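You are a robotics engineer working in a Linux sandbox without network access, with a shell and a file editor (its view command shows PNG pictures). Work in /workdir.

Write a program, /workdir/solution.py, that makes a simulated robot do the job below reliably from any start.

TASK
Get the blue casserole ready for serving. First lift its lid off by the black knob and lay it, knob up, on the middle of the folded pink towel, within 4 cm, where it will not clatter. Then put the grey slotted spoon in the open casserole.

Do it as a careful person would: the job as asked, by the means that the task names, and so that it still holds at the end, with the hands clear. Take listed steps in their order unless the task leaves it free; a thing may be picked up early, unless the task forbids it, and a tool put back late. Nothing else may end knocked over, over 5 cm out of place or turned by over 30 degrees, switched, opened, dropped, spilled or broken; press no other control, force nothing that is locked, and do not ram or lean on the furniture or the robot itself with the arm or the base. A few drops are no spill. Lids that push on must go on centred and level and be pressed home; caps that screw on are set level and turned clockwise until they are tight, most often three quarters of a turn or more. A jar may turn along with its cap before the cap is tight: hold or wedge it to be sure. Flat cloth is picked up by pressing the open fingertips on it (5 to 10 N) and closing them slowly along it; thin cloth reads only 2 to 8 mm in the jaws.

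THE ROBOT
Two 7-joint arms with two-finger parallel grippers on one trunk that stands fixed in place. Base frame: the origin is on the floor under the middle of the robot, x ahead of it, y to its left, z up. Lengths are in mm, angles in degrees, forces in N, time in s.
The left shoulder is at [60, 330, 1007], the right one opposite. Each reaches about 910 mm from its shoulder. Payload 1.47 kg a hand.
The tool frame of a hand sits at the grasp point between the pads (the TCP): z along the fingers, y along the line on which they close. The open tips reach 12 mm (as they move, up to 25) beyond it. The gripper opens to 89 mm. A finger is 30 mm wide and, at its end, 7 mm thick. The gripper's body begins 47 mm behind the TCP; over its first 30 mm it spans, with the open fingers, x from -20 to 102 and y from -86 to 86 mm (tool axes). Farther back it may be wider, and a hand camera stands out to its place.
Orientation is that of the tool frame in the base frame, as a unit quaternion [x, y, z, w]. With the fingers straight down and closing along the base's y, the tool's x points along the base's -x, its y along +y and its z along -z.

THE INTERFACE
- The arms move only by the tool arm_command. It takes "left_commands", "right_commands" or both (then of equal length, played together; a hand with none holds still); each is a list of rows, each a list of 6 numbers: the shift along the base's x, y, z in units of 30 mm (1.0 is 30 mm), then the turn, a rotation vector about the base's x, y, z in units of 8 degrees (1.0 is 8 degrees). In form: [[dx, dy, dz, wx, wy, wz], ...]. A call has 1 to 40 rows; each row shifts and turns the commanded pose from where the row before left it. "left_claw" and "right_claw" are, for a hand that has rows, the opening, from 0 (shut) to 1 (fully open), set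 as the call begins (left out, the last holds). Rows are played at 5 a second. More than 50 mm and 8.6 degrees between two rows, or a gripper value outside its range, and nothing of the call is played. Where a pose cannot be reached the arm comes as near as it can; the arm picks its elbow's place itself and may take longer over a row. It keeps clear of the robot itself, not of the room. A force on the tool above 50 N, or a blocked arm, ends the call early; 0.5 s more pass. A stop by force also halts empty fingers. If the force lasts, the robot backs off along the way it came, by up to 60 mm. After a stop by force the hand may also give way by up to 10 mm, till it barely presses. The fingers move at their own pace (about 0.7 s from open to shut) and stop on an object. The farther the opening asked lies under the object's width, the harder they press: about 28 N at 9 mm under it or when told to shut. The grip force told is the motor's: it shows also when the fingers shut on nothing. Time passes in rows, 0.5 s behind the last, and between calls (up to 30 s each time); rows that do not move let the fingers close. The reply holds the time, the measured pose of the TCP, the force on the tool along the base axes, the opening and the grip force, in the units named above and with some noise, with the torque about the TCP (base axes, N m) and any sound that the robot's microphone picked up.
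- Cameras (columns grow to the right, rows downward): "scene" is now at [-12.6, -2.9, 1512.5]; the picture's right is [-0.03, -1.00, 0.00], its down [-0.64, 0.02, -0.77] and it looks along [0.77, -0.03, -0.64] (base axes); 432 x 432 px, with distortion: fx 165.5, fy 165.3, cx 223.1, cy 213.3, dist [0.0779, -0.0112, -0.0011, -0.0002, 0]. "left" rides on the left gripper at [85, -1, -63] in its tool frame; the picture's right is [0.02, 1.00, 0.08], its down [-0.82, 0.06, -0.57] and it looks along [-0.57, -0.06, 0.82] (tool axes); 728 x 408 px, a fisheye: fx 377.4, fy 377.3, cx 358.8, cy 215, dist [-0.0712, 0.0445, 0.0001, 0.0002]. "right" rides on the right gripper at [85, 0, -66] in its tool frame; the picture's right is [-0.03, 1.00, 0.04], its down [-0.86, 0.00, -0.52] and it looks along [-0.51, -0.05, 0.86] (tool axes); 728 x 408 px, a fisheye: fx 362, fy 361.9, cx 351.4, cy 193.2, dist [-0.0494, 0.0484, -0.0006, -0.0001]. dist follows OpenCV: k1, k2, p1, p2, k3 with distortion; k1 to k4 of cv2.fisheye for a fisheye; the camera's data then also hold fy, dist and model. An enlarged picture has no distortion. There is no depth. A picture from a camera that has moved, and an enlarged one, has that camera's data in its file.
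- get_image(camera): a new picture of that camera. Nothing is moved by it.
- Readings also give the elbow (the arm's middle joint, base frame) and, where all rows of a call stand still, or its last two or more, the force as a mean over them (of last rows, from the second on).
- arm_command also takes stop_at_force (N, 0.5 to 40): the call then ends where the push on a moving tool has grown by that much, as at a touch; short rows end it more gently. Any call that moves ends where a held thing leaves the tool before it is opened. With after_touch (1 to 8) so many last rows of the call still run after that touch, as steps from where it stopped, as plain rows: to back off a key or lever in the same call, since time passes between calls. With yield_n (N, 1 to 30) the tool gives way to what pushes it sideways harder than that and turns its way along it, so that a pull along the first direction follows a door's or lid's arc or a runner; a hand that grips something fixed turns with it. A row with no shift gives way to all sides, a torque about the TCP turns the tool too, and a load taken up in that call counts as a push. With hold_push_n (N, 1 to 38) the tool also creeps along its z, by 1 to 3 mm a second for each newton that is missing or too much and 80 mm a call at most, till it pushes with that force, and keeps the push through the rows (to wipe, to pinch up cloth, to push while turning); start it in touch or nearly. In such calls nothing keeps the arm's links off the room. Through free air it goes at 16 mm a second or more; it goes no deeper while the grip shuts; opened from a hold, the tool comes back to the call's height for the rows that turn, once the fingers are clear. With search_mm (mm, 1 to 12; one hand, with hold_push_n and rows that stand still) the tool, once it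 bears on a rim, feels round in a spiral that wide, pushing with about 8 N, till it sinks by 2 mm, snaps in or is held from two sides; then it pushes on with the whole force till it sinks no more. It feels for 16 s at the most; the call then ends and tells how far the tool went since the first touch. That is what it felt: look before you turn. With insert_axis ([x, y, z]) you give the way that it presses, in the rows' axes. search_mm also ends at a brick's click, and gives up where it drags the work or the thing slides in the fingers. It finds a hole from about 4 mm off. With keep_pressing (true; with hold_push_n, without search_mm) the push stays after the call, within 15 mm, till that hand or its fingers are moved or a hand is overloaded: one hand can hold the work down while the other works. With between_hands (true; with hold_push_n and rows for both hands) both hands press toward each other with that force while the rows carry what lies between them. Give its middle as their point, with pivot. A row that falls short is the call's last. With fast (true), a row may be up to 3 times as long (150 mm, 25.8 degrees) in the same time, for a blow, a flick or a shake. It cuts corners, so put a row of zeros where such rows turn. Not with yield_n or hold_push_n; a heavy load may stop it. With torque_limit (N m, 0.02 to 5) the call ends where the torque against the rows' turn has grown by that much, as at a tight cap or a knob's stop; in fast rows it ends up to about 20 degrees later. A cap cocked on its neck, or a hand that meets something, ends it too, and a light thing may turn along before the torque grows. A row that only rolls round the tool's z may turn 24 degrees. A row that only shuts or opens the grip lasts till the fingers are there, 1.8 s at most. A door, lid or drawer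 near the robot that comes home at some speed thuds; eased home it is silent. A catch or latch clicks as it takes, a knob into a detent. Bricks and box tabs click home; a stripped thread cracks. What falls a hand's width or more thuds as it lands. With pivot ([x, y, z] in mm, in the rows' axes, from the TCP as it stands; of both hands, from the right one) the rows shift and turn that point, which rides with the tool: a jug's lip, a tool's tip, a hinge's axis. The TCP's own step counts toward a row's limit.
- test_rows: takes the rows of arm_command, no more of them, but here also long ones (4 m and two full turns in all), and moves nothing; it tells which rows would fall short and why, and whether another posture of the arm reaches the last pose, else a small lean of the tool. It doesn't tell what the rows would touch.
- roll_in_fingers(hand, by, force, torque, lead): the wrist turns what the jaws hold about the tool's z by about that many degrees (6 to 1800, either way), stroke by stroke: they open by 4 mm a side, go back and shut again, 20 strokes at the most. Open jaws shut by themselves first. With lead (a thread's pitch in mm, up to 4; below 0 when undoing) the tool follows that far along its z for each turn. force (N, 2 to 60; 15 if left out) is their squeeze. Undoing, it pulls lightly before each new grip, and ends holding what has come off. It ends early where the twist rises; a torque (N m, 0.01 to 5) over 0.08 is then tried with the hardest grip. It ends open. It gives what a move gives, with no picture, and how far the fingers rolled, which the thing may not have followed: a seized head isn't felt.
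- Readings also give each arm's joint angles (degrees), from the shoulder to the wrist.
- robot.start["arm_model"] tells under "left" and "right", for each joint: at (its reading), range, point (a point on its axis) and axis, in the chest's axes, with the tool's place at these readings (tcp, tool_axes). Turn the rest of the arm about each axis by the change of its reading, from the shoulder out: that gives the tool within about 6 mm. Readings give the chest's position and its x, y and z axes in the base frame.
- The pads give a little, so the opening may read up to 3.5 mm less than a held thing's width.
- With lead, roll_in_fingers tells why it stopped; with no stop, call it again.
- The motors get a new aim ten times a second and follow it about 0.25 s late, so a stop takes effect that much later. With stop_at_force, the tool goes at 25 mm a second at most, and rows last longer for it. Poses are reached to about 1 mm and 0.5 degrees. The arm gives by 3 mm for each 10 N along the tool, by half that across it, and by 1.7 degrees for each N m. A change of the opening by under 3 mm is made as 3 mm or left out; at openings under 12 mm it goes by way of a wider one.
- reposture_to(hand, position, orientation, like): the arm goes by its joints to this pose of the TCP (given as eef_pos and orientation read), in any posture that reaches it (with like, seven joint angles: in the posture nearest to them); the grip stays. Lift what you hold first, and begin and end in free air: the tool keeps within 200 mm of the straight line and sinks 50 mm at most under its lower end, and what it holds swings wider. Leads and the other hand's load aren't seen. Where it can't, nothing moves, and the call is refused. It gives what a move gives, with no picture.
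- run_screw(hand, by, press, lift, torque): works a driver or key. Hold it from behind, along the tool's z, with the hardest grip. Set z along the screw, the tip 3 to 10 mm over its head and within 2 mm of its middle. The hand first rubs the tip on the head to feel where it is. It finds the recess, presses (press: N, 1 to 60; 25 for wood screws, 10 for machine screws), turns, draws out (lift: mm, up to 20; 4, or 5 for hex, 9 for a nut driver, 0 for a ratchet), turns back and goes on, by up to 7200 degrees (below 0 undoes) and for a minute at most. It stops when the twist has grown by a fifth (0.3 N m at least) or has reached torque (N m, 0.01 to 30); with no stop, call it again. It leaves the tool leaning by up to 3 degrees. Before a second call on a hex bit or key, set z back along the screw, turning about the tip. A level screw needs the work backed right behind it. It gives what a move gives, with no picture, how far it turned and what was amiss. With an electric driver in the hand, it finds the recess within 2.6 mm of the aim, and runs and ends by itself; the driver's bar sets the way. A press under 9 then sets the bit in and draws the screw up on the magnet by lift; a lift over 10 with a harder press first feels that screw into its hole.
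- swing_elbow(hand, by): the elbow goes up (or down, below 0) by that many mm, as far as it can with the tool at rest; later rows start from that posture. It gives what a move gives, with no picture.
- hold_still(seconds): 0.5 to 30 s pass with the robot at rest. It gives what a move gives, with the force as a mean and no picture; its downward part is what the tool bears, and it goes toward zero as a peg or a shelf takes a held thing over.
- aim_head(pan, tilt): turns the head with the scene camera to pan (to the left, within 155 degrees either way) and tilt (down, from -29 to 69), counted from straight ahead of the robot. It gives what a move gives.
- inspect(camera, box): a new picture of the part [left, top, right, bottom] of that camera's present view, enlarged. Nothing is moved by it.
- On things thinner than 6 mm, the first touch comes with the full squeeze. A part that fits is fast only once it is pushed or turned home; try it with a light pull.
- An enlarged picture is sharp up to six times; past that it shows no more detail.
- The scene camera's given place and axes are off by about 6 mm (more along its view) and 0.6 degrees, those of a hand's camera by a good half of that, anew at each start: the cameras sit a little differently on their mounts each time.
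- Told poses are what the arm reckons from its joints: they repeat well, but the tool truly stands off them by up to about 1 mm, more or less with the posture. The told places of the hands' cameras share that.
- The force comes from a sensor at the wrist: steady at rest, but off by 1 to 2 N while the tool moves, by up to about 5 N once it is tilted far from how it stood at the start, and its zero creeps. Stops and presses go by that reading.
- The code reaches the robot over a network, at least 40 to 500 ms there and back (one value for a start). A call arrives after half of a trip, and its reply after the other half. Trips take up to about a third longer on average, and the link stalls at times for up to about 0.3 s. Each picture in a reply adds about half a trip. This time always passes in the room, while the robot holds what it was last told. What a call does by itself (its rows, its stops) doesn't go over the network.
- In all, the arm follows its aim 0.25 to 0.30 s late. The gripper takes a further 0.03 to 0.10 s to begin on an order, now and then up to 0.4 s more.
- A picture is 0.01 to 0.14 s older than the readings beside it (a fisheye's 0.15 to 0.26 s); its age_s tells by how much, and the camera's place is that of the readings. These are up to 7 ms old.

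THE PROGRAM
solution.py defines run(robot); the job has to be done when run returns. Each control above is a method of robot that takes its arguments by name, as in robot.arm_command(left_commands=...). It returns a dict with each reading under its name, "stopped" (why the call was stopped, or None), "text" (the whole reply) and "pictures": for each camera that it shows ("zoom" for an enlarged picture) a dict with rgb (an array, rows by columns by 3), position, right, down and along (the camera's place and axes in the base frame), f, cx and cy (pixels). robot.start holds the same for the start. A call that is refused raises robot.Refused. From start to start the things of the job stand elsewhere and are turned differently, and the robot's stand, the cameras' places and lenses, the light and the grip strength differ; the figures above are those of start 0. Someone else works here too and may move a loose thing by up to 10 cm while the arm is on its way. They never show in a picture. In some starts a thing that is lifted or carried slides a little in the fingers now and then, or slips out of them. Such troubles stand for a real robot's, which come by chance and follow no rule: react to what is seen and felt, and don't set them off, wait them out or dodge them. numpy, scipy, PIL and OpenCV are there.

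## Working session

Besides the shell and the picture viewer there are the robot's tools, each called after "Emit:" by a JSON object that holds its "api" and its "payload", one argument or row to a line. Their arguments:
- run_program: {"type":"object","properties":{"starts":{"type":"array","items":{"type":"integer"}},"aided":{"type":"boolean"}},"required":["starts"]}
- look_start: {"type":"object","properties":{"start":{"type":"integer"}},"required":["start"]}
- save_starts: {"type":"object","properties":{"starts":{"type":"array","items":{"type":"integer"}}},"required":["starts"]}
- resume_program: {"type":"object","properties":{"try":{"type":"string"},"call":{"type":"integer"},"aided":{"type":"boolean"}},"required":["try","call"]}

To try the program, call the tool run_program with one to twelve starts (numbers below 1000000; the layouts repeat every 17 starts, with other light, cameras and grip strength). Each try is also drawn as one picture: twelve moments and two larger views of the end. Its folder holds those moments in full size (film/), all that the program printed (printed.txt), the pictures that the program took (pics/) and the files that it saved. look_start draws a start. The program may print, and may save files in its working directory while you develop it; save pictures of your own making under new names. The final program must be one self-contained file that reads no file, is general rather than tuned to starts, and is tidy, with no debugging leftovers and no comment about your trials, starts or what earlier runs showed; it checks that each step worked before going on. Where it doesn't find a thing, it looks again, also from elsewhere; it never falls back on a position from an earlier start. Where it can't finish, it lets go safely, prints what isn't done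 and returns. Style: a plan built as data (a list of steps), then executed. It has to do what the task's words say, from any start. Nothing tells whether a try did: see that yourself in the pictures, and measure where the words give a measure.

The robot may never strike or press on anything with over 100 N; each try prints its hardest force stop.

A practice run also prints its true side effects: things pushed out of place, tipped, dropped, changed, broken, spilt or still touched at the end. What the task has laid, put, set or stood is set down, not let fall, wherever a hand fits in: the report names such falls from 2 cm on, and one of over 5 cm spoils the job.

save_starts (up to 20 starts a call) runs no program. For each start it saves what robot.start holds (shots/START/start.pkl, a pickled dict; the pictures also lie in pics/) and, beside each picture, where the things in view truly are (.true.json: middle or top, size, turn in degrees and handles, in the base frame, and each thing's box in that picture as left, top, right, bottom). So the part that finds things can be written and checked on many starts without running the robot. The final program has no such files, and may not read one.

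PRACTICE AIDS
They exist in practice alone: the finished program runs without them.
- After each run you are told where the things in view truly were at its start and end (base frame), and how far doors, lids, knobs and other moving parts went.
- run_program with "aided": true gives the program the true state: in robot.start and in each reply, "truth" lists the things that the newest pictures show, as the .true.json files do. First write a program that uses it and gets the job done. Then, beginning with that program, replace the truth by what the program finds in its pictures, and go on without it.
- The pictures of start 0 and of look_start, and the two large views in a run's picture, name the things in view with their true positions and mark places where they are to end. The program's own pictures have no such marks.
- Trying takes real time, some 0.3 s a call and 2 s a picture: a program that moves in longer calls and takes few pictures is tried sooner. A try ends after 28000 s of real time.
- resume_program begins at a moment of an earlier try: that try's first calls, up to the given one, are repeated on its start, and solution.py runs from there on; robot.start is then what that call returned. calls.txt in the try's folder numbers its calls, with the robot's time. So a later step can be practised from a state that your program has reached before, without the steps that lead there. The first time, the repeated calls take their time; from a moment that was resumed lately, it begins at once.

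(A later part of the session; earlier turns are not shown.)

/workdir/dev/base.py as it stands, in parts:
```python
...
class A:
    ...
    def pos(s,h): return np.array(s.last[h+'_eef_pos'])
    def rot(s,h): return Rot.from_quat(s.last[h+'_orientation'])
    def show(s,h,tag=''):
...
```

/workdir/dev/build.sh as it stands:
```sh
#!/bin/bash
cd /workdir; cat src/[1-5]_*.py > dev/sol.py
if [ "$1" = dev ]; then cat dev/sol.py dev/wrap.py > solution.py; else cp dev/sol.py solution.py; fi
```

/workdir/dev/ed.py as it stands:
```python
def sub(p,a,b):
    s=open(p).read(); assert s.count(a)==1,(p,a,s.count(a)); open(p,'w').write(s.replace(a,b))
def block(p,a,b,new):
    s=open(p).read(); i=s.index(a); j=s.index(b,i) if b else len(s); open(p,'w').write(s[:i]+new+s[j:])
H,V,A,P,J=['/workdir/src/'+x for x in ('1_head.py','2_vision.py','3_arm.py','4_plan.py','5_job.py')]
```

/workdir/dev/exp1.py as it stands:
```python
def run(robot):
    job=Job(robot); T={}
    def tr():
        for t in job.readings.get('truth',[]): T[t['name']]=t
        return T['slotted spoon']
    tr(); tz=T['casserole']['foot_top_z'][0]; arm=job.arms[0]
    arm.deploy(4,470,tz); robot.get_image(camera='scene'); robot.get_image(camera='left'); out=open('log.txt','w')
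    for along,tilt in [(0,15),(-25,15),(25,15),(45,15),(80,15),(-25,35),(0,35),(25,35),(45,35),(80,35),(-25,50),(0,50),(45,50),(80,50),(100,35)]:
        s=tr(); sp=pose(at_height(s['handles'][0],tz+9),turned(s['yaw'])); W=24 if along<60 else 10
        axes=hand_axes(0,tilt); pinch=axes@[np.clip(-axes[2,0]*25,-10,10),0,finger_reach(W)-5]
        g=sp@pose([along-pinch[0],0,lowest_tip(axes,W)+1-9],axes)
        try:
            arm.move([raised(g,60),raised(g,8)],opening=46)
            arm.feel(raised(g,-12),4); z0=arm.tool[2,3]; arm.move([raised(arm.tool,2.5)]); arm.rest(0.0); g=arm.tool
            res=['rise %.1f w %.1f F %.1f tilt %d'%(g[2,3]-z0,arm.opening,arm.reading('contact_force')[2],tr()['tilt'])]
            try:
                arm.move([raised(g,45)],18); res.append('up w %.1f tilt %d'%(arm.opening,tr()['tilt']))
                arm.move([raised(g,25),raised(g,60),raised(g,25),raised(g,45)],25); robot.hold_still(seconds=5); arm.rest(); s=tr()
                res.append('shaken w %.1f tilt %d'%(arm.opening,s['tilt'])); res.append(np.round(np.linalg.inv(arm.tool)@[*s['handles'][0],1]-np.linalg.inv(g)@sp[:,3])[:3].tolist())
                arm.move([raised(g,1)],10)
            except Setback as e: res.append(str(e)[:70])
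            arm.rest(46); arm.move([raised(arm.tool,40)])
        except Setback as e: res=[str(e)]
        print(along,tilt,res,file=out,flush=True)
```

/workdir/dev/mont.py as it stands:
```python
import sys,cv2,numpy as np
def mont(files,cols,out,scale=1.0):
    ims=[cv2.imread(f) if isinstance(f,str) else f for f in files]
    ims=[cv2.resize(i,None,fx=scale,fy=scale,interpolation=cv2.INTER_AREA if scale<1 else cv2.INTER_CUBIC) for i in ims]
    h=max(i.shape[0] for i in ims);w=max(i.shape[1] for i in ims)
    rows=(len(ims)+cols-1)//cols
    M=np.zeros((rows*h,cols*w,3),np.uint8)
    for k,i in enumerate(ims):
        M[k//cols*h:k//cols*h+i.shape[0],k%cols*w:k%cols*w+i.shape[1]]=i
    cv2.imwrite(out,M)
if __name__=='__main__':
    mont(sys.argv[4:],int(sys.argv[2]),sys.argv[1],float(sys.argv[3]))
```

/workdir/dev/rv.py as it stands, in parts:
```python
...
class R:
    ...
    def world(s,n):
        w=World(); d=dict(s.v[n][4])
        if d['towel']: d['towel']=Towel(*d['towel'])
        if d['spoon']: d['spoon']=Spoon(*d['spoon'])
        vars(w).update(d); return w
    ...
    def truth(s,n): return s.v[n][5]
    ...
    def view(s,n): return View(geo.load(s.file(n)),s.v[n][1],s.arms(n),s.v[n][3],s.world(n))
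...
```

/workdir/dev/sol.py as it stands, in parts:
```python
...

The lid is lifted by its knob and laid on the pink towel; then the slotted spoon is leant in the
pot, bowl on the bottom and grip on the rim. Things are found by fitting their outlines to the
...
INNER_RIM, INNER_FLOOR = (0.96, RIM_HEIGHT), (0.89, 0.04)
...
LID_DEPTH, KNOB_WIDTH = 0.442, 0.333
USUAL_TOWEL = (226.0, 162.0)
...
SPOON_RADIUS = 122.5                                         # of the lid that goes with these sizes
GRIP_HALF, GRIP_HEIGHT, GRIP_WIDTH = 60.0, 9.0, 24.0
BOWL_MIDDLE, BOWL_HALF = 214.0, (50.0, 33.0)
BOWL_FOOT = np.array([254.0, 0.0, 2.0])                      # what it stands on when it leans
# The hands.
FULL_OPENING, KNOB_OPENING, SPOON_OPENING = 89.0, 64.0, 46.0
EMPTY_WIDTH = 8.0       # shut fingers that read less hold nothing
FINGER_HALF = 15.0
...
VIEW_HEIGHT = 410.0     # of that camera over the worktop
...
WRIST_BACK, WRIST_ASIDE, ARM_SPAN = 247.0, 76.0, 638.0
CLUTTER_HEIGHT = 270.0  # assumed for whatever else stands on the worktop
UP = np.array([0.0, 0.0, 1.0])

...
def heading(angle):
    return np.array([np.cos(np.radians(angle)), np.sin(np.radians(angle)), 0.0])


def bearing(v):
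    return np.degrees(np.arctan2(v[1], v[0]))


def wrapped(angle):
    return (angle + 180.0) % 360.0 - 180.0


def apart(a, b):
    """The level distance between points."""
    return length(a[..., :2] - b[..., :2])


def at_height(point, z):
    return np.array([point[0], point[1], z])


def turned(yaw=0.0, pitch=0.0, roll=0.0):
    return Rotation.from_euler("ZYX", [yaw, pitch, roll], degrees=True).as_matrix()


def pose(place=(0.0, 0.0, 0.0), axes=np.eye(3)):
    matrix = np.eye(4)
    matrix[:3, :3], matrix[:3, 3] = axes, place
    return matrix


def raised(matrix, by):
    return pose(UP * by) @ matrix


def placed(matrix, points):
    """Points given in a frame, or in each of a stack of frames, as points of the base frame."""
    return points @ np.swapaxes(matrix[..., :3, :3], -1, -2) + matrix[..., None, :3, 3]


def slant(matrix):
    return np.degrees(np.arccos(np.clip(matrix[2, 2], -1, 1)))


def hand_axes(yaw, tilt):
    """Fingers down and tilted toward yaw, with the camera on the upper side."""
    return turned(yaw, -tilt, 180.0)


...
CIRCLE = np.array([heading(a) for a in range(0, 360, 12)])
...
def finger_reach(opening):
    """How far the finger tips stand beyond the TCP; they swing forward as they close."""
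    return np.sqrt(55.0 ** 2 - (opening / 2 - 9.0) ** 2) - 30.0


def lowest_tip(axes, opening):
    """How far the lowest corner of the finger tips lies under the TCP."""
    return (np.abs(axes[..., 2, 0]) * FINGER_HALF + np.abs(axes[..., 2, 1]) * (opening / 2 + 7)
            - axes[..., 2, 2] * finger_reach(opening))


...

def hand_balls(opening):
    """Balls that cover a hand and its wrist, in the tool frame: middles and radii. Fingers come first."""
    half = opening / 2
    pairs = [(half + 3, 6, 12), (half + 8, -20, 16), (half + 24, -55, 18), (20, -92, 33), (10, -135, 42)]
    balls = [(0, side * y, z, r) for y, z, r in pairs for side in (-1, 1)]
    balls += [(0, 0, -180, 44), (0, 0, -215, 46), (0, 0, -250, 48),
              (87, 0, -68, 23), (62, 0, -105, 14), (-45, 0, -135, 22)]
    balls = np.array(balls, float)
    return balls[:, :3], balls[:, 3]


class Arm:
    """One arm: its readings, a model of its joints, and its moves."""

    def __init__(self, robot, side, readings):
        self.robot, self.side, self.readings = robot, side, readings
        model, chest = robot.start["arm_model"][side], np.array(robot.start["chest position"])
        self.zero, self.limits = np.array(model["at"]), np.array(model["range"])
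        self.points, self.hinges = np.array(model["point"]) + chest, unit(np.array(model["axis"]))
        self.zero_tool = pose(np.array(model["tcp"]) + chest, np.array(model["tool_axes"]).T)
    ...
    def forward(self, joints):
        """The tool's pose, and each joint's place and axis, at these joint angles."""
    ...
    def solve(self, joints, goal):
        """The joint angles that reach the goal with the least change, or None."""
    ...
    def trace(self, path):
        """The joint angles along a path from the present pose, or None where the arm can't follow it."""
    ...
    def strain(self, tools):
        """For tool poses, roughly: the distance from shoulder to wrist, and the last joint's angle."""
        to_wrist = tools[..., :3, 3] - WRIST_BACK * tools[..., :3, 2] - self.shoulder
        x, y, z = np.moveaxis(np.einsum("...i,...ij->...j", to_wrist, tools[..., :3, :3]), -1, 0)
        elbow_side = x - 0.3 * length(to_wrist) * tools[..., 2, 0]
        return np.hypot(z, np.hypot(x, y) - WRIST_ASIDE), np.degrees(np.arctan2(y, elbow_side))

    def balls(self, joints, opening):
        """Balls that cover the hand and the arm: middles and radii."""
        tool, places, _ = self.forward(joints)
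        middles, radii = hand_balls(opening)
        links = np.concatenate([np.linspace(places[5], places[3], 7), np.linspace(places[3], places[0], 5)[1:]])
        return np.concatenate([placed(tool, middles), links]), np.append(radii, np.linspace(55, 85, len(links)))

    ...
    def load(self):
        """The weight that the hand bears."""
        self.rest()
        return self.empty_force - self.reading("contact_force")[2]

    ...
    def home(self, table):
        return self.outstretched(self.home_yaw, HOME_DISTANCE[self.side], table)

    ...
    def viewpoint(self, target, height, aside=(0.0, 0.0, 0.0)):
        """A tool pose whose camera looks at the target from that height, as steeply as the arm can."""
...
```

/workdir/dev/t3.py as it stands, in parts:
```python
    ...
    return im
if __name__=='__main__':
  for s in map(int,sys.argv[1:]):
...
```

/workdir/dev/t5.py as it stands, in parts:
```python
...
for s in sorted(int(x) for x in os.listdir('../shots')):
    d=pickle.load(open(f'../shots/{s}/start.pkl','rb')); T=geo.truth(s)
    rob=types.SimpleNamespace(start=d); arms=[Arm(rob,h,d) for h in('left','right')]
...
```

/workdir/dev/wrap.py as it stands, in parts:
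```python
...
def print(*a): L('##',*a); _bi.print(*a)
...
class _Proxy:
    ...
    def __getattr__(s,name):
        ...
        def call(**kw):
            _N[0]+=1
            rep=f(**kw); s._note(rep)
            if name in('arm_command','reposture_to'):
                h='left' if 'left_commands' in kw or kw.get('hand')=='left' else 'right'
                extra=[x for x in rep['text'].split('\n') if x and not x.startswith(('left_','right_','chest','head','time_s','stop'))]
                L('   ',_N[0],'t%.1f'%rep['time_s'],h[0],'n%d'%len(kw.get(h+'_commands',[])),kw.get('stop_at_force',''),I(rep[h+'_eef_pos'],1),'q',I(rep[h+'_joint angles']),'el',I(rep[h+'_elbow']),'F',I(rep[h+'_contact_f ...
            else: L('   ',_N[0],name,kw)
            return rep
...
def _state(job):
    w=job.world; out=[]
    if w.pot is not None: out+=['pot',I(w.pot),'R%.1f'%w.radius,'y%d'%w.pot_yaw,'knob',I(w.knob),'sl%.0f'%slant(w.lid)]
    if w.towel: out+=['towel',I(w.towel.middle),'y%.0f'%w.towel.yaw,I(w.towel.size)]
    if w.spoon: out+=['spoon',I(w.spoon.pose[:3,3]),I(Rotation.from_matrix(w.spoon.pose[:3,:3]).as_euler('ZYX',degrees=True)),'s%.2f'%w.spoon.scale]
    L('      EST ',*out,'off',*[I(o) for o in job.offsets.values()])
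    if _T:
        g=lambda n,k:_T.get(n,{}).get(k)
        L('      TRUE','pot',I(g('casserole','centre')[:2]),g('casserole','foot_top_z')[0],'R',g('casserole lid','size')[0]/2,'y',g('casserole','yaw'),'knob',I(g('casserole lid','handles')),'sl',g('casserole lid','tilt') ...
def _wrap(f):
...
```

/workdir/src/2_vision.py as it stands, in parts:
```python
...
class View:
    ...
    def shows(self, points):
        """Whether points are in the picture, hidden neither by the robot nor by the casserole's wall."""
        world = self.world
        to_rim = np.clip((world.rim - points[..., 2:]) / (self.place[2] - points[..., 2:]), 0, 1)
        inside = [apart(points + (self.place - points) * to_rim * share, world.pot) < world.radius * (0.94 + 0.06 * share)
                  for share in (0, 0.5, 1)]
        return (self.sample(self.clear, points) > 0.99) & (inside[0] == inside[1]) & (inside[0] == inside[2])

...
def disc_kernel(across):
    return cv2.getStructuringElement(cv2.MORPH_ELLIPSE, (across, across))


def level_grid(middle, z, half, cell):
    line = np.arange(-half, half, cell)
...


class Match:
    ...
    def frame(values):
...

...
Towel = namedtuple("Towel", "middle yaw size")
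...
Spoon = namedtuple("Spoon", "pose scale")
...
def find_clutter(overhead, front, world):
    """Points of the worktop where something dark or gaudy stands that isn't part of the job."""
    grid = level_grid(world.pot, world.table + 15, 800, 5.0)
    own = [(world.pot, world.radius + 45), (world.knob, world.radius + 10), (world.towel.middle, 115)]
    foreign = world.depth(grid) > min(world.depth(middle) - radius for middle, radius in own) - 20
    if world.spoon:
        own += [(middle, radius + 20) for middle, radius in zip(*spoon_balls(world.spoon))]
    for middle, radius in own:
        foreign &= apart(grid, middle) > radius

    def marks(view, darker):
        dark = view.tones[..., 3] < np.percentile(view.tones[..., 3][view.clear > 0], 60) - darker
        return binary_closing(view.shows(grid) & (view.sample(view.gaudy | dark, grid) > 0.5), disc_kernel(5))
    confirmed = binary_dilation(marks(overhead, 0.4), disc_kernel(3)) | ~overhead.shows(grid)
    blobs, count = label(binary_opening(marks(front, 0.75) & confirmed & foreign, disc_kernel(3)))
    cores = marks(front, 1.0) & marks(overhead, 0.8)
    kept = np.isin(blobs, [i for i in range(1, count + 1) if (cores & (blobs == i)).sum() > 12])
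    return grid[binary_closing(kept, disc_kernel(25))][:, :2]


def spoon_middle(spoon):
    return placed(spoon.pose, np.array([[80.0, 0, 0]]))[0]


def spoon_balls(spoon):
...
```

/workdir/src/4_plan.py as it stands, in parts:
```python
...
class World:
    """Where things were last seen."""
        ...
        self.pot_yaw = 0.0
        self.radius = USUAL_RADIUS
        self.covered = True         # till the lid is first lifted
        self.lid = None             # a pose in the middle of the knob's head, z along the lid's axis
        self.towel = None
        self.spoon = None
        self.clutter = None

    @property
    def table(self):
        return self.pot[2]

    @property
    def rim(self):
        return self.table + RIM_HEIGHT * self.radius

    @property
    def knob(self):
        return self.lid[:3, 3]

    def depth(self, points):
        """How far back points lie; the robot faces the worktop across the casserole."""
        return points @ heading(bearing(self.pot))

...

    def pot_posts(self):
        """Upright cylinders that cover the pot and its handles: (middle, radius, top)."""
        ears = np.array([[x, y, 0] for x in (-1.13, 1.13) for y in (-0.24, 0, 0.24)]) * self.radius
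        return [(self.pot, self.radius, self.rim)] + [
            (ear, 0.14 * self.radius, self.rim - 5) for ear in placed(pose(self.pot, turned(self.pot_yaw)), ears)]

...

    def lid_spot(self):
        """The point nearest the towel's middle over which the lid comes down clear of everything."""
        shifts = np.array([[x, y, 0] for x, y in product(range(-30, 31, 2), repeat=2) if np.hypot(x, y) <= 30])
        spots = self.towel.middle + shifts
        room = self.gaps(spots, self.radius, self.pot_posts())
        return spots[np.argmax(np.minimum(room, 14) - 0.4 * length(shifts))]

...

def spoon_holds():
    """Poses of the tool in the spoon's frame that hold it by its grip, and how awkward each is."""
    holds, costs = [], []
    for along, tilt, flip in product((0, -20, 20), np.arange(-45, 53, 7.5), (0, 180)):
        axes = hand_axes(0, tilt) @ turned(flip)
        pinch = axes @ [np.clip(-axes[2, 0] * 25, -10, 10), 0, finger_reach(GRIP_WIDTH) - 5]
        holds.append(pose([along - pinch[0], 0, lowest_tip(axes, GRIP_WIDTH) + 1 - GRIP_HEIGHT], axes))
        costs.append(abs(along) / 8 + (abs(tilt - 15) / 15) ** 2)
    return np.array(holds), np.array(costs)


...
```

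View /workdir/dev/m1.png

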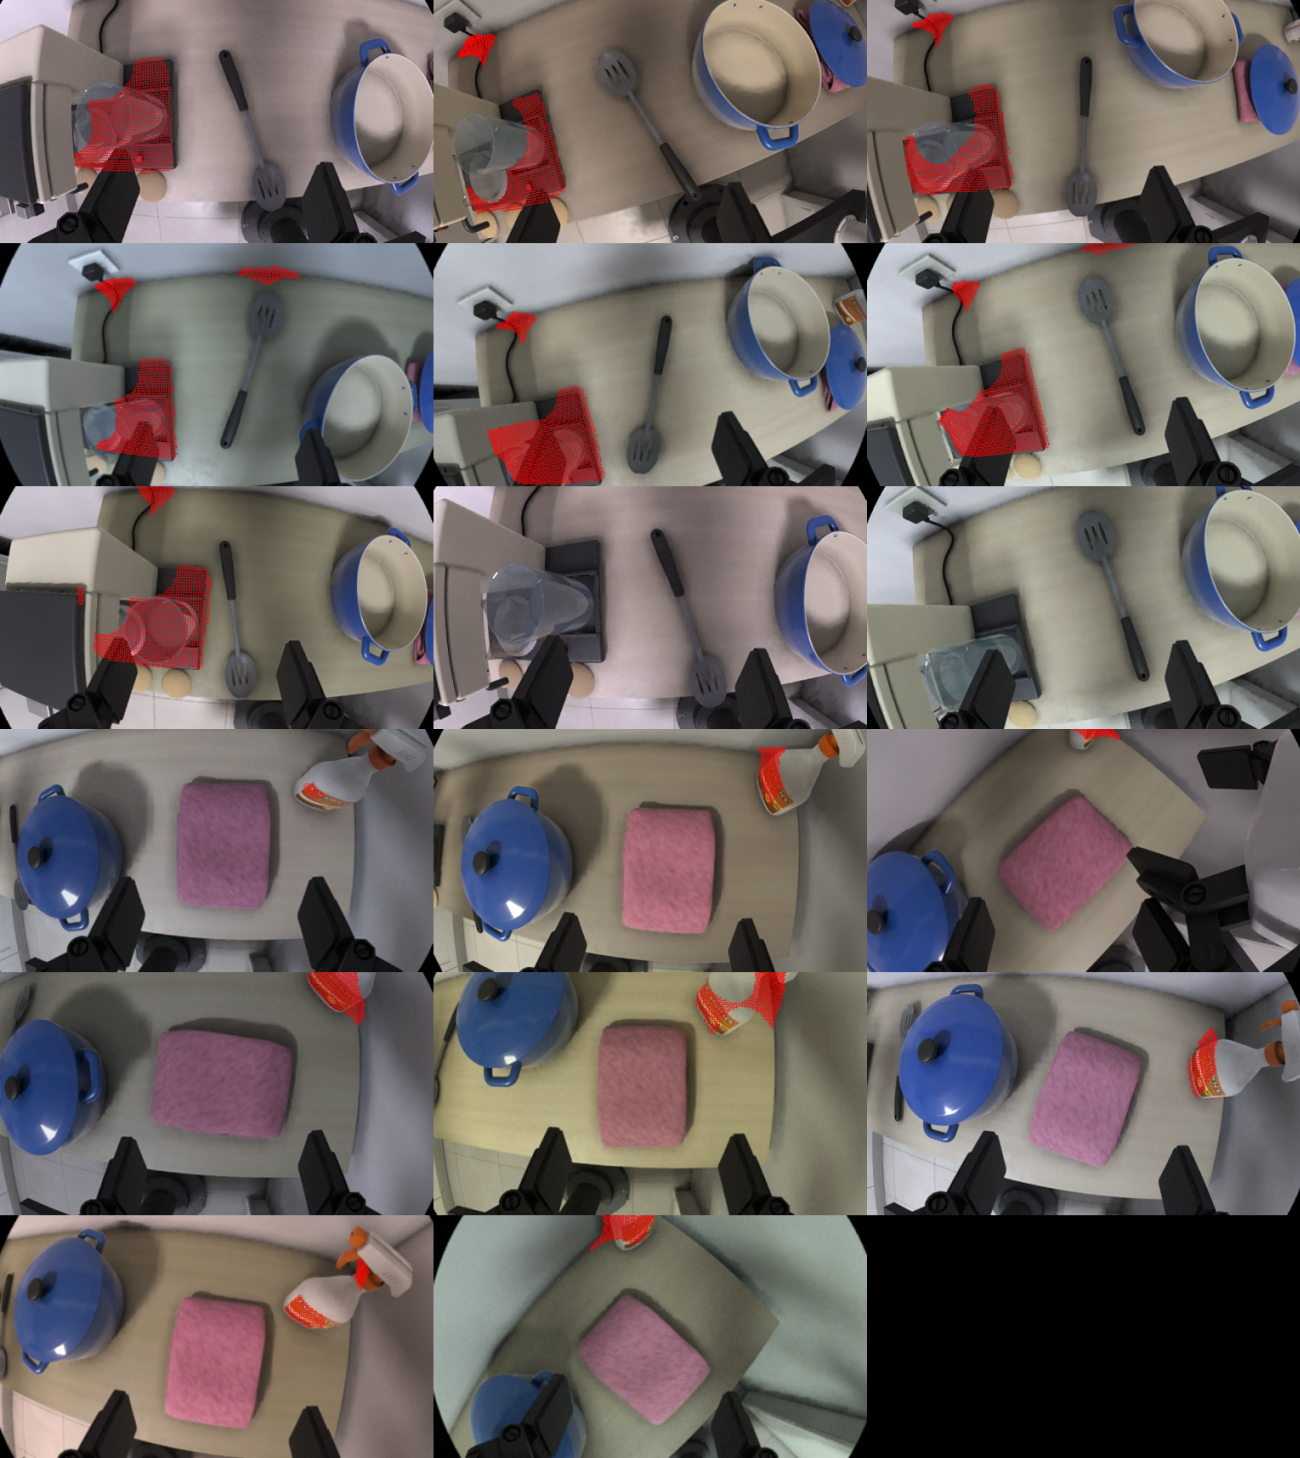

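```bash
cd /workdir/dev && python - <<'E'
from ed import *
block(V,'    confirmed = binary_dilation(','    kept = ','''    confirmed = binary_dilation(marks(overhead, 0.4), disc_kernel(3)) | ~overhead.shows(grid)
    taken = np.where(front.shows(grid), marks(front, 0.75) & confirmed, marks(overhead, 0.65))
    cores = marks(overhead, 0.8) & np.where(front.shows(grid), marks(front, 1.0), marks(overhead, 1.0))
    blobs, count = label(binary_opening(taken & foreign, disc_kernel(3)))
''')
block(P,'    def pot_posts(','    def lid_spot(','''    def pot_tubes(self):
        """Upright tubes that cover the pot and its handles: (middle, inner radius, outer radius, top)."""
        ears = np.array([[x, y, 0] for x in (-1.13, 1.13) for y in (-0.24, 0, 0.24)]) * self.radius
        return [(self.pot, 0.94 * self.radius, self.radius, self.rim)] + [
            (ear, 0, 0.14 * self.radius, self.rim - 5) for ear in placed(pose(self.pot, turned(self.pot_yaw)), ears)]

    def tubes(self):
        knob, towel = self.knob, self.towel.middle
        return self.pot_tubes() + [(knob, 0, self.radius, knob[2] - 25), (knob, 0, 22, knob[2] + 7), (towel, 0, 135, towel[2])]

    def gaps(self, middles, radii, tubes):
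        """The free distance from each ball to the tubes, the clutter and the wall."""
        spans = [(np.maximum(apart(middles, middle) - outer, inner - apart(middles, middle)), top)
                 for middle, inner, outer, top in tubes]
        if self.clutter is not None:
            spans.append((self.clutter.query(middles[..., :2], distance_upper_bound=200)[0], self.table + CLUTTER_HEIGHT))
        gaps = [np.hypot(np.maximum(level, 0), np.maximum(middles[..., 2] - top, 0)) for level, top in spans]
        return np.min(gaps + [self.wall - self.depth(middles)], axis=0) - radii

    def hand_room(self, middles, radii):
        """The least free distance round a hand's balls; the fingers may come down to the worktop."""
        over_table = (middles[..., 2] - radii - self.table)[..., 4:].min(axis=-1)
        return np.minimum(self.gaps(middles, radii, self.tubes())[..., 2:].min(axis=-1), over_table)

''')
sub(P,'self.pot_posts())','self.pot_tubes())')
sub(P,'''    def depth(self, points):''','''    @property
    def wall(self):
        """The depth up to which there surely is no wall: it stands behind all that lies on the worktop."""
        backs = [self.depth(self.pot) + self.radius, self.depth(self.towel.middle) + self.radius]
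        return max(backs + ([self.depth(spoon_balls(self.spoon)[0]).max()] if self.spoon else [])) + 45

    def depth(self, points):''')
block(P,'def spoon_holds():',None,'''Hold = namedtuple("Hold", "tool width cost")


def spoon_holds():
    """Poses of the tool in the spoon's frame. Upright ones on the grip, near the balance, cost least."""
    places = [(40, 21, 0), (15, 23.5, 0.7), (-10, 25, 3), (-35, 25, 6), (85, 9.5, 2), (115, 9.5, 4), (145, 9.5, 8)]
    for (along, width, cost), tilt, flip in product(places, np.arange(-52.5, 53, 7.5), (0, 180)):
        axes = hand_axes(0, tilt) @ turned(flip)
        pinch = axes @ [np.clip(-axes[2, 0] * 25, -10, 10), 0, finger_reach(width) - 5]
        tool = pose([along - pinch[0], 0, lowest_tip(axes, width) + 1 - GRIP_HEIGHT], axes)
        yield Hold(tool, width, cost + (max(abs(tilt) - 15, 0) / 13) ** 2)


HOLDS = Hold(*map(np.array, zip(*spoon_holds())))
ENTRIES = list(product(range(0, 360, 10), (0.0, 0.5, 1.0)))     # yaw in the pot, share of the slope taken above it


def tool_costs(world, arm, tools):
    """How awkward tool poses are; infinite where they are out of reach."""
    stretch, twist = arm.strain(tools)
    wrist = tools[..., 2, 3] - WRIST_BACK * tools[..., 2, 2] - world.table
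    fine = (stretch < ARM_SPAN - 3) & (stretch > 200) & (np.abs(twist) < 172) & (wrist < WRIST_HEIGHT)
    middles, radii = hand_balls(SPOON_OPENING)
    room = np.zeros(fine.shape)
    room[fine] = world.hand_room(placed(tools[fine], middles), radii)
    costs = (np.maximum(stretch - 600, 0) / 20) ** 2 + (np.maximum(330 - stretch, 0) / 40) ** 2 + (twist / 120) ** 2
    return np.where(fine, costs + crowding(room), np.inf)


def crowding(room):
    return (np.maximum(28 - room, 0) / 6) ** 2


def carry_height(world):
    return world.rim + 45


def way_into_pot(world, yaw, sloped):
    """Poses of the spoon from over the pot to leaning in it, its bowl toward yaw."""
    foot = BOWL_FOOT * world.spoon.scale
    reach = INNER_FLOOR[0] * world.radius - 32
    stand = world.pot + heading(yaw) * reach + UP * INNER_FLOOR[1] * world.radius
    span, rise = reach + INNER_RIM[0] * world.radius, world.rim - stand[2]
    slope = np.degrees(np.arctan2(rise, span) + np.arcsin((foot[2] + 8) / np.hypot(rise, span)))

    def on_foot(back, height, pitch):
        return pose(stand - heading(yaw) * back + UP * height, turned(yaw, pitch)) @ pose(-foot)
    return [on_foot(5, carry_height(world) - stand[2], sloped * slope), on_foot(0, 20, slope), on_foot(0, 0, slope)]


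def lifted(world, spoon):
    dip = max(0.0, -spoon[2, 0] * BOWL_FOOT[0], spoon[2, 0] * GRIP_HALF)
    return raised(spoon, max(carry_height(world) + dip - spoon[2, 3], 0))


def ways_over(world, start, end):
    """The ways of the spoon up from start and across to end, the shorter turn first."""
    top = lifted(world, start)
    first, last = (Rotation.from_matrix(spoon[:3, :3]).as_euler("ZYX", degrees=True) for spoon in (top, end))
    short = wrapped(last - first)
    for turn in [short] + ([short - [np.copysign(360, short[0]), 0, 0]] if abs(short[0]) > 120 else []):
        yield [pose(top[:3, 3] + (end - top)[:3, 3] * share, turned(*(first + turn * share)))
               for share in np.linspace(0, 1, 4 + int(abs(turn[0]) / 20))]


def way_down_to(world, grasp):
    """The empty tool's way to a little above a grasp."""
    return [raised(grasp, max(world.rim + 70 - grasp[2, 3], 60)), raised(grasp, 45)]


def leaning_costs(world, arm, holds):
    """For each hold and each of ENTRIES: how awkward it is to lean the spoon in the pot so."""
    ways = np.array([way_into_pot(world, *entry) for entry in ENTRIES])
    over, leaning = ways[None, :, 0] @ holds[:, None], ways[None, :, 2] @ holds[:, None]
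    costs = np.max([tool_costs(world, arm, tools) for tools in (over, leaning, raised(leaning, 45))], axis=0)
    yaws, sloped = np.array(ENTRIES).T
    room = world.gaps(*spoon_balls(Spoon(ways, world.spoon.scale)), []).min(axis=(1, 2))
    return costs + crowding(room) + (wrapped(yaws - bearing(world.spoon.pose[:3, 0])) / 70) ** 2 + sloped / 2


Carry = namedtuple("Carry", "arm hold across down room")


def tried_on_model(world, arm, hold, entry, holding):
    """The Carry with that hold and entry, or None if the arm's model can't follow it."""
    grasp, down = world.spoon.pose @ HOLDS.tool[hold], way_into_pot(world, *ENTRIES[entry])
    approach = [] if holding else way_down_to(world, grasp) + [grasp]
    for across in ways_over(world, world.spoon.pose, down[0]):
        postures = arm.trace(approach + [spoon @ HOLDS.tool[hold] for spoon in across + down])
        if postures is not None:
            rooms = [world.hand_room(*arm.balls(joints, SPOON_OPENING)) for joints in postures]
            swept = world.gaps(*spoon_balls(Spoon(np.array(across[1:] + down), world.spoon.scale)), [])
            return Carry(arm, hold, across, down, min(*rooms, swept.min()))
    return None


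def best_carry(world, costs_by_arm, holding):
    """Of the cheapest holds and entries, the Carry that does best on the arms' models, or None."""
    options = []
    for arm, costs in costs_by_arm.items():
        entries = np.argsort(costs, axis=1)[:, :20 if holding else 3]
        options += [(costs[hold, entry], arm, hold, entry) for hold in range(len(costs)) for entry in entries[hold]]
    best, lowest = None, np.inf
    for cost, arm, hold, entry in sorted(options, key=lambda option: option[0])[:20]:
        carry = tried_on_model(world, arm, hold, entry, holding) if cost < lowest else None
        if carry and carry.room > LEAST_ROOM and cost + crowding(carry.room + 12) < lowest:
            best, lowest = carry, cost + crowding(carry.room + 12)
    return best


def plan_carry(world, handicaps):
    """Which arm is to take the spoon, and how. Each arm has a handicap for each of HOLDS."""
    ends = np.array([world.spoon.pose, lifted(world, world.spoon.pose)])[:, None] @ HOLDS.tool
    costs = {arm: (handicap + HOLDS.cost + tool_costs(world, arm, ends).max(axis=0))[:, None]
             + leaning_costs(world, arm, HOLDS.tool) for arm, handicap in handicaps.items()}
    return best_carry(world, costs, holding=False)


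def plan_route(world, carry):
    """The way of the held spoon into the pot, from where both are now."""
    costs = np.full((len(HOLDS.tool), len(ENTRIES)), np.inf)
    costs[carry.hold] = leaning_costs(world, carry.arm, HOLDS.tool[[carry.hold]])
    return best_carry(world, {carry.arm: costs}, holding=True)
''')
sub(H,'CLUTTER_HEIGHT = 270.0  # assumed for whatever else stands on the worktop\n','''CLUTTER_HEIGHT = 200.0  # assumed for whatever else stands on the worktop
WRIST_HEIGHT = 505.0    # the most over the worktop while the spoon is carried, for the shelf
LEAST_ROOM = -25.0      # the models are on the large side, so they may overlap by this much
''')
sub(H,'89.0, 64.0, 46.0','89.0, 64.0, 44.0')
sub(H,'EMPTY_WIDTH = 8.0 ','EMPTY_WIDTH = 4.0 ')
sub(H,'GRIP_HALF, GRIP_HEIGHT, GRIP_WIDTH = 60.0, 9.0, 24.0','GRIP_HALF, GRIP_HEIGHT = 60.0, 9.0')
E
./build.sh
cat > mc.py <<'E'
from rv import *
import time
def setup(s):
    d=pickle.load(open(f'../shots/{s}/start.pkl','rb')); T=geo.truth(s)
    rd=dict(d); arms=[Arm(types.SimpleNamespace(start=d),h,rd) for h in('left','right')]
    w=World(); c=T['casserole']; w.pot=np.array([*c['centre'][:2],c['foot_top_z'][0]]); w.radius=T['casserole lid']['size'][0]/2; w.pot_yaw=c['yaw']; w.covered=False
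    t=T['folded hand towel']; w.towel=Towel(at_height(t['centre'],w.table+56),t['yaw'],USUAL_TOWEL); w.lid=pose(w.towel.middle+UP*LID_DEPTH*w.radius)
    sp=T['slotted spoon']; w.spoon=Spoon(pose(at_height(sp['handles'][0],w.table+9),turned(sp['yaw'])),sp['size'][0]/324)
    runs=sorted(glob.glob(f'../runs/0[01]*_start{s}/views.pkl'))
    for f in runs[::-1]:
        try:
            r=R(f.split('/')[-2]); ks=list(r.v); n=[n for n in r.v if r.v[n][4]['spoon']][0]; i=ks.index(n)
            if r.v[n][1]!='scene' or '008_start14' in f: continue
            w2=r.world(ks[i]); P=find_clutter(r.view(ks[i-1]),r.view(ks[i]),w2); w.clutter=cKDTree(P) if len(P) else None; break
        except Exception as e: pass
    arms=[a for a in arms if abs(bearing(w.pot-a.shoulder))<48]
    return w,arms
def put(a,q):
    t=a.forward(q)[0]; a.readings[a.side+'_joint angles']=q; a.readings[a.side+'_eef_pos']=t[:3,3]; a.readings[a.side+'_orientation']=Rotation.from_matrix(t[:3,:3]).as_quat()
def ready(w,arms):
    for a in arms:
        a.home_yaw=max(bearing(w.pot),4.); put(a,a.solve(np.array([a.home_yaw*a.hinges[0,2],-10,0,110,0,45,0]),a.home(w.table)))
    a=min(arms,key=lambda a:apart(a.shoulder,spoon_middle(w.spoon)))
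    q=a.trace([a.viewpoint(spoon_middle(w.spoon),w.table+VIEW_HEIGHT) if a.viewpoint.__code__.co_varnames[2]=='height' else a.viewpoint(spoon_middle(w.spoon),w)])
    if q is None: print('no view')
    else: put(a,q[-1])
    return {b:np.zeros(len(HOLDS.tool))+3*(b is not a) for b in arms}
def show(w,c):
    if c is None: return 'NONE'
    h=HOLDS.tool[c.hold]
    return '%s along %4.0f tilt %3.0f flip %d yaw %4.0f->%4.0f slope %2.0f room %3.0f'%(c.arm.side[0],h[0,3],np.degrees(np.arcsin(h[0,2])),h[1,1]>0,bearing(w.spoon.pose[:3,0]),bearing(c.down[0][:3,0]),slant(c.down[0]),c.room)
if __name__=='__main__':
    N=int(sys.argv[1]); rng=np.random.default_rng(1)
    for s in map(int,sys.argv[2:] or range(17)):
        w,arms=setup(s); t=time.time(); print(s,show(w,plan_carry(w,ready(w,arms))),'%.1fs'%(time.time()-t),flush=True)
        s0=w.spoon; wall=w.wall; k=0
        while k<N:
            w.spoon=s0; mid=spoon_middle(s0)
            sp=Spoon(pose(mid+heading(rng.uniform(0,360))*rng.uniform(40,100),turned(rng.uniform(-25,25)))@pose(-mid)@s0.pose,s0.scale)
            if w.gaps(*spoon_balls(sp),w.tubes()).min()<3 or apart(spoon_middle(sp),w.pot)<125: continue
            k+=1; w.spoon=sp; c=plan_carry(w,ready(w,arms))
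            if c is None or c.room<5 or HOLDS.cost[c.hold]>6: print('     ',sp.pose[:2,3],show(w,c),flush=True)
E
python mc.py 0
```

```text
0 l along   39 tilt -15 flip 1 yaw -164-> 150 slope 32 room  28 0.8s
1 l along   41 tilt  15 flip 0 yaw   18->   0 slope  0 room  27 0.8s
2 l along   84 tilt -22 flip 1 yaw  172-> 140 slope 31 room  21 0.2s
3 l along   41 tilt  15 flip 0 yaw  -19-> -20 slope  0 room  27 1.1s
4 l along   39 tilt  30 flip 0 yaw    2-> -20 slope  0 room  28 0.3s
5 NONE 0.7s
6 l along   33 tilt  45 flip 0 yaw    6-> -20 slope  0 room  28 0.3s
7 l along   84 tilt -22 flip 1 yaw  154-> 120 slope 32 room  23 0.3s
8 l along  144 tilt  -7 flip 1 yaw -172-> 140 slope 31 room   4 0.3s
9 l along   36 tilt  38 flip 0 yaw  -22-> -20 slope  0 room  28 0.3s
10 l along   39 tilt -15 flip 1 yaw -163-> 180 slope 31 room  28 0.8s
11 l along   41 tilt  22 flip 0 yaw   -5-> -10 slope  0 room  28 0.4s
12 l along  -34 tilt  22 flip 0 yaw    5-> -10 slope  0 room  23 0.3s
13 l along   11 tilt  38 flip 0 yaw  -20-> -30 slope  0 room  40 0.2s
14 l along   39 tilt -15 flip 0 yaw   72->  50 slope  0 room  27 0.6s
15 l along   14 tilt  30 flip 0 yaw   19-> -10 slope  0 room  39 0.3s
16 l along   14 tilt -22 flip 1 yaw -128-> 180 slope  0 room  22 0.6s
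```

```bash
cd /workdir/dev && python - <<'E'
from ed import *
block(P,'Hold = namedtuple',None,'''Hold = namedtuple("Hold", "tool width balls cost")
Carry = namedtuple("Carry", "arm hold across down room cost")


def spoon_holds():
    """Holds in the spoon's frame. Upright ones on the grip, near the balance, cost least."""
    on_grip = [(along, width, 0, cost) for along, width, cost in ((40, 21, 0), (15, 23.5, 0.7), (-10, 25, 3), (-35, 25, 7))]
    on_shaft = [(along, 9.5, lean, cost + abs(lean) / 2)
                for along, cost in ((85, 2), (115, 4), (145, 8)) for lean in (-12, 0, 12)]
    for (along, width, lean, cost), tilt, flip in product(on_grip + on_shaft, np.arange(-52.5, 53, 7.5), (0, 180)):
        axes = turned(roll=lean) @ hand_axes(0, tilt) @ turned(flip)
        pinch = axes @ [np.clip(-axes[2, 0] * 25, -10, 10), 0, finger_reach(width) - 5]
        tool = pose([along - pinch[0], -pinch[1], lowest_tip(axes, width) + 1 - GRIP_HEIGHT], axes)
        yield Hold(tool, width, placed(tool, hand_balls(width + SPOON_PLAY)), cost + (max(abs(tilt) - 15, 0) / 12) ** 2)


HOLDS = Hold(*map(np.array, zip(*spoon_holds())))


def crowding(room):
    return (np.maximum(28 - room, 0) / 6) ** 2


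def hand_costs(world, arm, holds, spoons):
    """For each of these holds and each pose of the spoon: how awkward it is; infinite if out of reach."""
    tools = spoons[None] @ HOLDS.tool[holds, None]
    stretch, twist = arm.strain(tools)
    wrist = tools[..., 2, 3] - WRIST_BACK * tools[..., 2, 2] - world.table
    fine = (stretch < ARM_SPAN - 3) & (stretch > 200) & (np.abs(twist) < 172) & (wrist < WRIST_HEIGHT)
    costs = (np.maximum(stretch - 600, 0) / 20) ** 2 + (np.maximum(330 - stretch, 0) / 40) ** 2 + (twist / 120) ** 2
    i, j = np.nonzero(fine)
    costs[fine] += crowding(world.hand_room(placed(spoons[j], HOLDS.balls[holds][i]), HAND_RADII))
    return np.where(fine, costs, np.inf)


def carry_height(world):
    return world.rim + 45


def lifted(world, spoon):
    dip = max(0.0, -spoon[2, 0] * BOWL_FOOT[0], spoon[2, 0] * GRIP_HALF)
    return raised(spoon, max(carry_height(world) + dip - spoon[2, 3], 0))


def ways_into_pot(world):
    """The spoon's ways down to lean in the pot: from every side, level or sloping at first."""
    foot = BOWL_FOOT * world.spoon.scale
    reach, floor = INNER_FLOOR[0] * world.radius - 32, world.table + INNER_FLOOR[1] * world.radius
    span, rise = reach + INNER_RIM[0] * world.radius, world.rim - floor
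    slope = np.degrees(np.arctan2(rise, span) + np.arcsin((foot[2] + 8) / np.hypot(rise, span)))

    def on_foot(yaw, out, z, pitch):
        return pose(at_height(world.pot + heading(yaw) * out, z), turned(yaw, pitch)) @ pose(-foot)
    return np.array([[on_foot(yaw, reach - 5, carry_height(world), share * slope),
                      on_foot(yaw, reach, floor + 20, slope), on_foot(yaw, reach, floor, slope)]
                     for yaw in range(0, 360, 10) for share in (0, 0.5, 1)])


def ways_onto_table(world):
    """The spoon's ways down to where it would lie free, within the stretch of worktop that the things span."""
    spoon = world.spoon
    bearers = np.outer([0, BALANCE, BOWL_MIDDLE], [spoon.scale, 0, 0])
    known = np.concatenate([placed(spoon.pose, bearers), world.pot + CIRCLE * world.radius * 0.9,
                            world.towel.middle + CIRCLE * 80])
    hull = cv2.convexHull(known[:, :2].astype(np.float32))

    def borne(points, margins):
        return all(cv2.pointPolygonTest(hull, point[:2].tolist(), True) > margin for point, margin in zip(points, margins))
    grips = level_grid(known[1], world.table + GRIP_HEIGHT, 600, 25.0).reshape(-1, 3)
    places = [pose(grip, turned(yaw)) for grip in grips if borne([grip], [-6]) for yaw in range(0, 360, 12)]
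    places = np.array([place for place in places if borne(placed(place, bearers), (-6, 35, -6))]).reshape(-1, 4, 4)
    free = world.gaps(*spoon_balls(Spoon(places, spoon.scale)), world.tubes()).min(axis=-1) > 22
    return np.array([[lifted(world, place), raised(place, 20), place] for place in places[free]]).reshape(-1, 3, 4, 4)


def ways_over(world, end):
    """The ways of the spoon up from its place and across to end, the shorter turn first."""
    top = lifted(world, world.spoon.pose)
    first, last = (Rotation.from_matrix(spoon[:3, :3]).as_euler("ZYX", degrees=True) for spoon in (top, end))
    short = wrapped(last - first)
    for turn in [short] + ([short - [np.copysign(360, short[0]), 0, 0]] if abs(short[0]) > 120 else []):
        yield [pose(top[:3, 3] + (end - top)[:3, 3] * share, turned(*(first + turn * share)))
               for share in np.linspace(0, 1, 4 + int(abs(turn[0]) / 20))]


def way_down_to(world, grasp):
    """The empty tool's way to a little above a grasp."""
    return [raised(grasp, max(world.rim + 70 - grasp[2, 3], 60)), raised(grasp, 45)]


def laying_costs(world, arm, holds, downs):
    """For each of these holds and each of the spoon's ways down: how awkward it is."""
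    costs = np.max([hand_costs(world, arm, holds, spoons) for spoons in (downs[:, 0], downs[:, 2], raised(downs[:, 2], 40))], axis=0)
    room = world.gaps(*spoon_balls(Spoon(downs, world.spoon.scale)), []).min(axis=(1, 2))
    return costs + crowding(room) + 1.5 * (1 - downs[:, 0, :3, 0] @ world.spoon.pose[:3, 0])


def onward_costs(world, arm, downs):
    """For each of the spoon's ways onto the table: how awkward it is to take it from there into the pot."""
    costs = HOLDS.cost + laying_costs(world, arm, np.arange(len(HOLDS.cost)), ways_into_pot(world)).min(axis=1)
    holds = np.argsort(costs)[:24]
    picking = np.maximum(hand_costs(world, arm, holds, downs[:, 0]), hand_costs(world, arm, holds, downs[:, 2]))
    return (costs[holds, None] + picking).min(axis=0)


def tried_on_model(world, cost, arm, hold, down, holding):
    """The Carry with that hold and way down, or None if the arm's model can't follow it."""
    grasp = world.spoon.pose @ HOLDS.tool[hold]
    approach = [] if holding else way_down_to(world, grasp) + [grasp]
    for across in ways_over(world, down[0]):
        postures = arm.trace(approach + [spoon @ HOLDS.tool[hold] for spoon in across + down])
        if postures is not None:
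            room = min(world.gaps(*spoon_balls(Spoon(np.array(across[1:]), world.spoon.scale)), []).min(),
                       *(world.hand_room(*arm.balls(joints, HOLDS.width[hold] + SPOON_PLAY)) for joints in postures))
            return Carry(arm, hold, across, down, room, cost + crowding(room + 12)) if room > LEAST_ROOM else None
    return None


def best_carry(world, choices, downs, holding=False):
    """The best Carry, or None. Each choice has an arm, holds, and their costs for each way down."""
    options = [(row[way], arm, hold, list(downs[way])) for arm, holds, costs in choices
               for hold, row in zip(holds, costs) for way in np.argsort(row)[:20 if holding else 4]]
    carries = []
    for option in sorted(options, key=lambda option: option[0])[:24]:
        if option[0] < min((carry.cost for carry in carries), default=np.inf):
            carries += filter(None, [tried_on_model(world, *option, holding)])
    return min(carries, key=lambda carry: carry.cost, default=None)


def plan_carry(world, handicaps):
    """Which arm takes the spoon, and how: into the pot or, if that is too awkward, to a handier place first."""
    ends, picks = np.array([world.spoon.pose, lifted(world, world.spoon.pose)]), []
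    for arm, handicap in handicaps.items():
        costs = handicap + HOLDS.cost + hand_costs(world, arm, np.arange(len(HOLDS.cost)), ends).max(axis=1)
        holds = np.flatnonzero(costs < costs.min() + DETOUR_COST)
        picks.append((arm, holds, costs[holds, None]))

    def best(downs, extra):
        return best_carry(world, [(arm, holds, costs + laying_costs(world, arm, holds, downs) + extra)
                                  for arm, holds, costs in picks], downs)
    direct = best(ways_into_pot(world), 0)
    if direct and direct.cost < DETOUR_COST:
        return direct
    downs = ways_onto_table(world)
    detour = best(downs, DETOUR_COST + np.min([onward_costs(world, arm, downs) for arm in handicaps], axis=0))
    return min(filter(None, [direct, detour]), key=lambda carry: carry.cost, default=None)


def plan_route(world, carry):
    """The Carry of the spoon that is now in the hand, toward the pot as it stands now."""
    to_pot = slant(carry.down[-1]) > 5
    downs = ways_into_pot(world) if to_pot else np.array([carry.down])
    return best_carry(world, [(carry.arm, [carry.hold], laying_costs(world, carry.arm, [carry.hold], downs))], downs, True)
''')
block(A,'def hand_balls','class Arm','''def hand_balls(opening):
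    """The middles of balls that cover a hand and its wrist, in the tool frame. Fingers come first."""
    pairs = [(opening / 2 + 3, 6), (opening / 2 + 8, -20), (opening / 2 + 24, -55), (20, -92), (10, -135)]
    singles = [(0, -180), (0, -215), (0, -250), (87, -68), (62, -105), (-45, -135)]
    return np.array([(0, side * y, z) for y, z in pairs for side in (-1, 1)] + [(x, 0, z) for x, z in singles])


HAND_RADII = np.append(np.repeat([12, 16, 18, 33, 42], 2), [44, 46, 48, 23, 14, 22])


''')
sub(A,'''        middles, radii = hand_balls(opening)
''','')
sub(A,'np.concatenate([placed(tool, middles), links]), np.append(radii, np.linspace(55, 85, len(links)))','np.vstack([placed(tool, hand_balls(opening)), links]), np.append(HAND_RADII, np.linspace(55, 85, len(links)))')
sub(H,'FULL_OPENING, KNOB_OPENING, SPOON_OPENING = 89.0, 64.0, 44.0\n','FULL_OPENING, KNOB_OPENING = 89.0, 64.0\nSPOON_PLAY = 20.0       # the open fingers stand this much wider than the spoon\n')
sub(H,'GRIP_HALF, GRIP_HEIGHT = 60.0, 9.0','GRIP_HALF, GRIP_HEIGHT, BALANCE = 60.0, 9.0, 80.0')
sub(H,'UP = np','DETOUR_COST = 25.0      # of laying the spoon down for a better hold\nUP = np')
sub(V,'[[80.0, 0, 0]]','[[BALANCE, 0, 0]]')
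s=open('mc.py').read().replace("flip %d yaw","lean %3.0f flip %d yaw").replace("h[1,1]>0,","np.degrees(np.arcsin(h[2,1])),h[1,1]>0,").replace("room %3.0f'","room %3.0f cost %.0f %s'").replace("c.room)\n","c.room,c.cost,'' if slant(c.down[-1])>5 else 'RELAY %s'%c.down[-1][:2,3])\n")
open('mc.py','w').write(s)
E
./build.sh; python mc.py 0
```

```text
0 l along   39 tilt -15 lean  -0 flip 1 yaw -164-> 150 slope 32 room  28 cost 1  0.5s
1 l along   41 tilt  15 lean   0 flip 0 yaw   18->   0 slope  0 room  28 cost 0  0.9s
2 l along   84 tilt -22 lean  -0 flip 1 yaw  172-> 140 slope 31 room  21 cost 6  0.1s
3 l along   41 tilt  15 lean   0 flip 0 yaw  -19-> -20 slope  0 room  28 cost 0  0.5s
4 l along   39 tilt  30 lean   0 flip 0 yaw    2-> -20 slope  0 room  28 cost 3  0.2s
5 l along   41 tilt -30 lean  -0 flip 1 yaw  152->-132 slope  0 room  43 cost 35 RELAY [735.5 125. ] 0.9s
6 l along   33 tilt  45 lean   0 flip 0 yaw    6-> -20 slope  0 room  28 cost 7  0.1s
7 l along   84 tilt -22 lean  -0 flip 1 yaw  154-> 120 slope 32 room  23 cost 4  0.2s
8 l along  114 tilt -15 lean -12 flip 1 yaw -172-> 130 slope 31 room  19 cost 14  0.1s
9 l along   36 tilt  38 lean   0 flip 0 yaw  -22-> -20 slope  0 room  28 cost 5  0.2s
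10 l along   39 tilt -15 lean  -0 flip 1 yaw -163-> 180 slope 31 room  28 cost 0  0.3s
11 l along   41 tilt  22 lean   0 flip 0 yaw   -5-> -10 slope  0 room  28 cost 1  0.1s
12 l along  -34 tilt  22 lean   0 flip 0 yaw    5-> -10 slope  0 room  23 cost 8  0.1s
13 l along   11 tilt  38 lean   0 flip 0 yaw  -20-> -20 slope  0 room  40 cost 5  0.1s
14 l along   39 tilt -15 lean   0 flip 0 yaw   72->  50 slope  0 room  28 cost 0  0.8s
15 l along   14 tilt  30 lean   0 flip 0 yaw   19-> -10 slope  0 room  39 cost 3  0.2s
16 l along   40 tilt   0 lean  -0 flip 1 yaw -128->-170 slope 31 room  21 cost 2  0.3s
```

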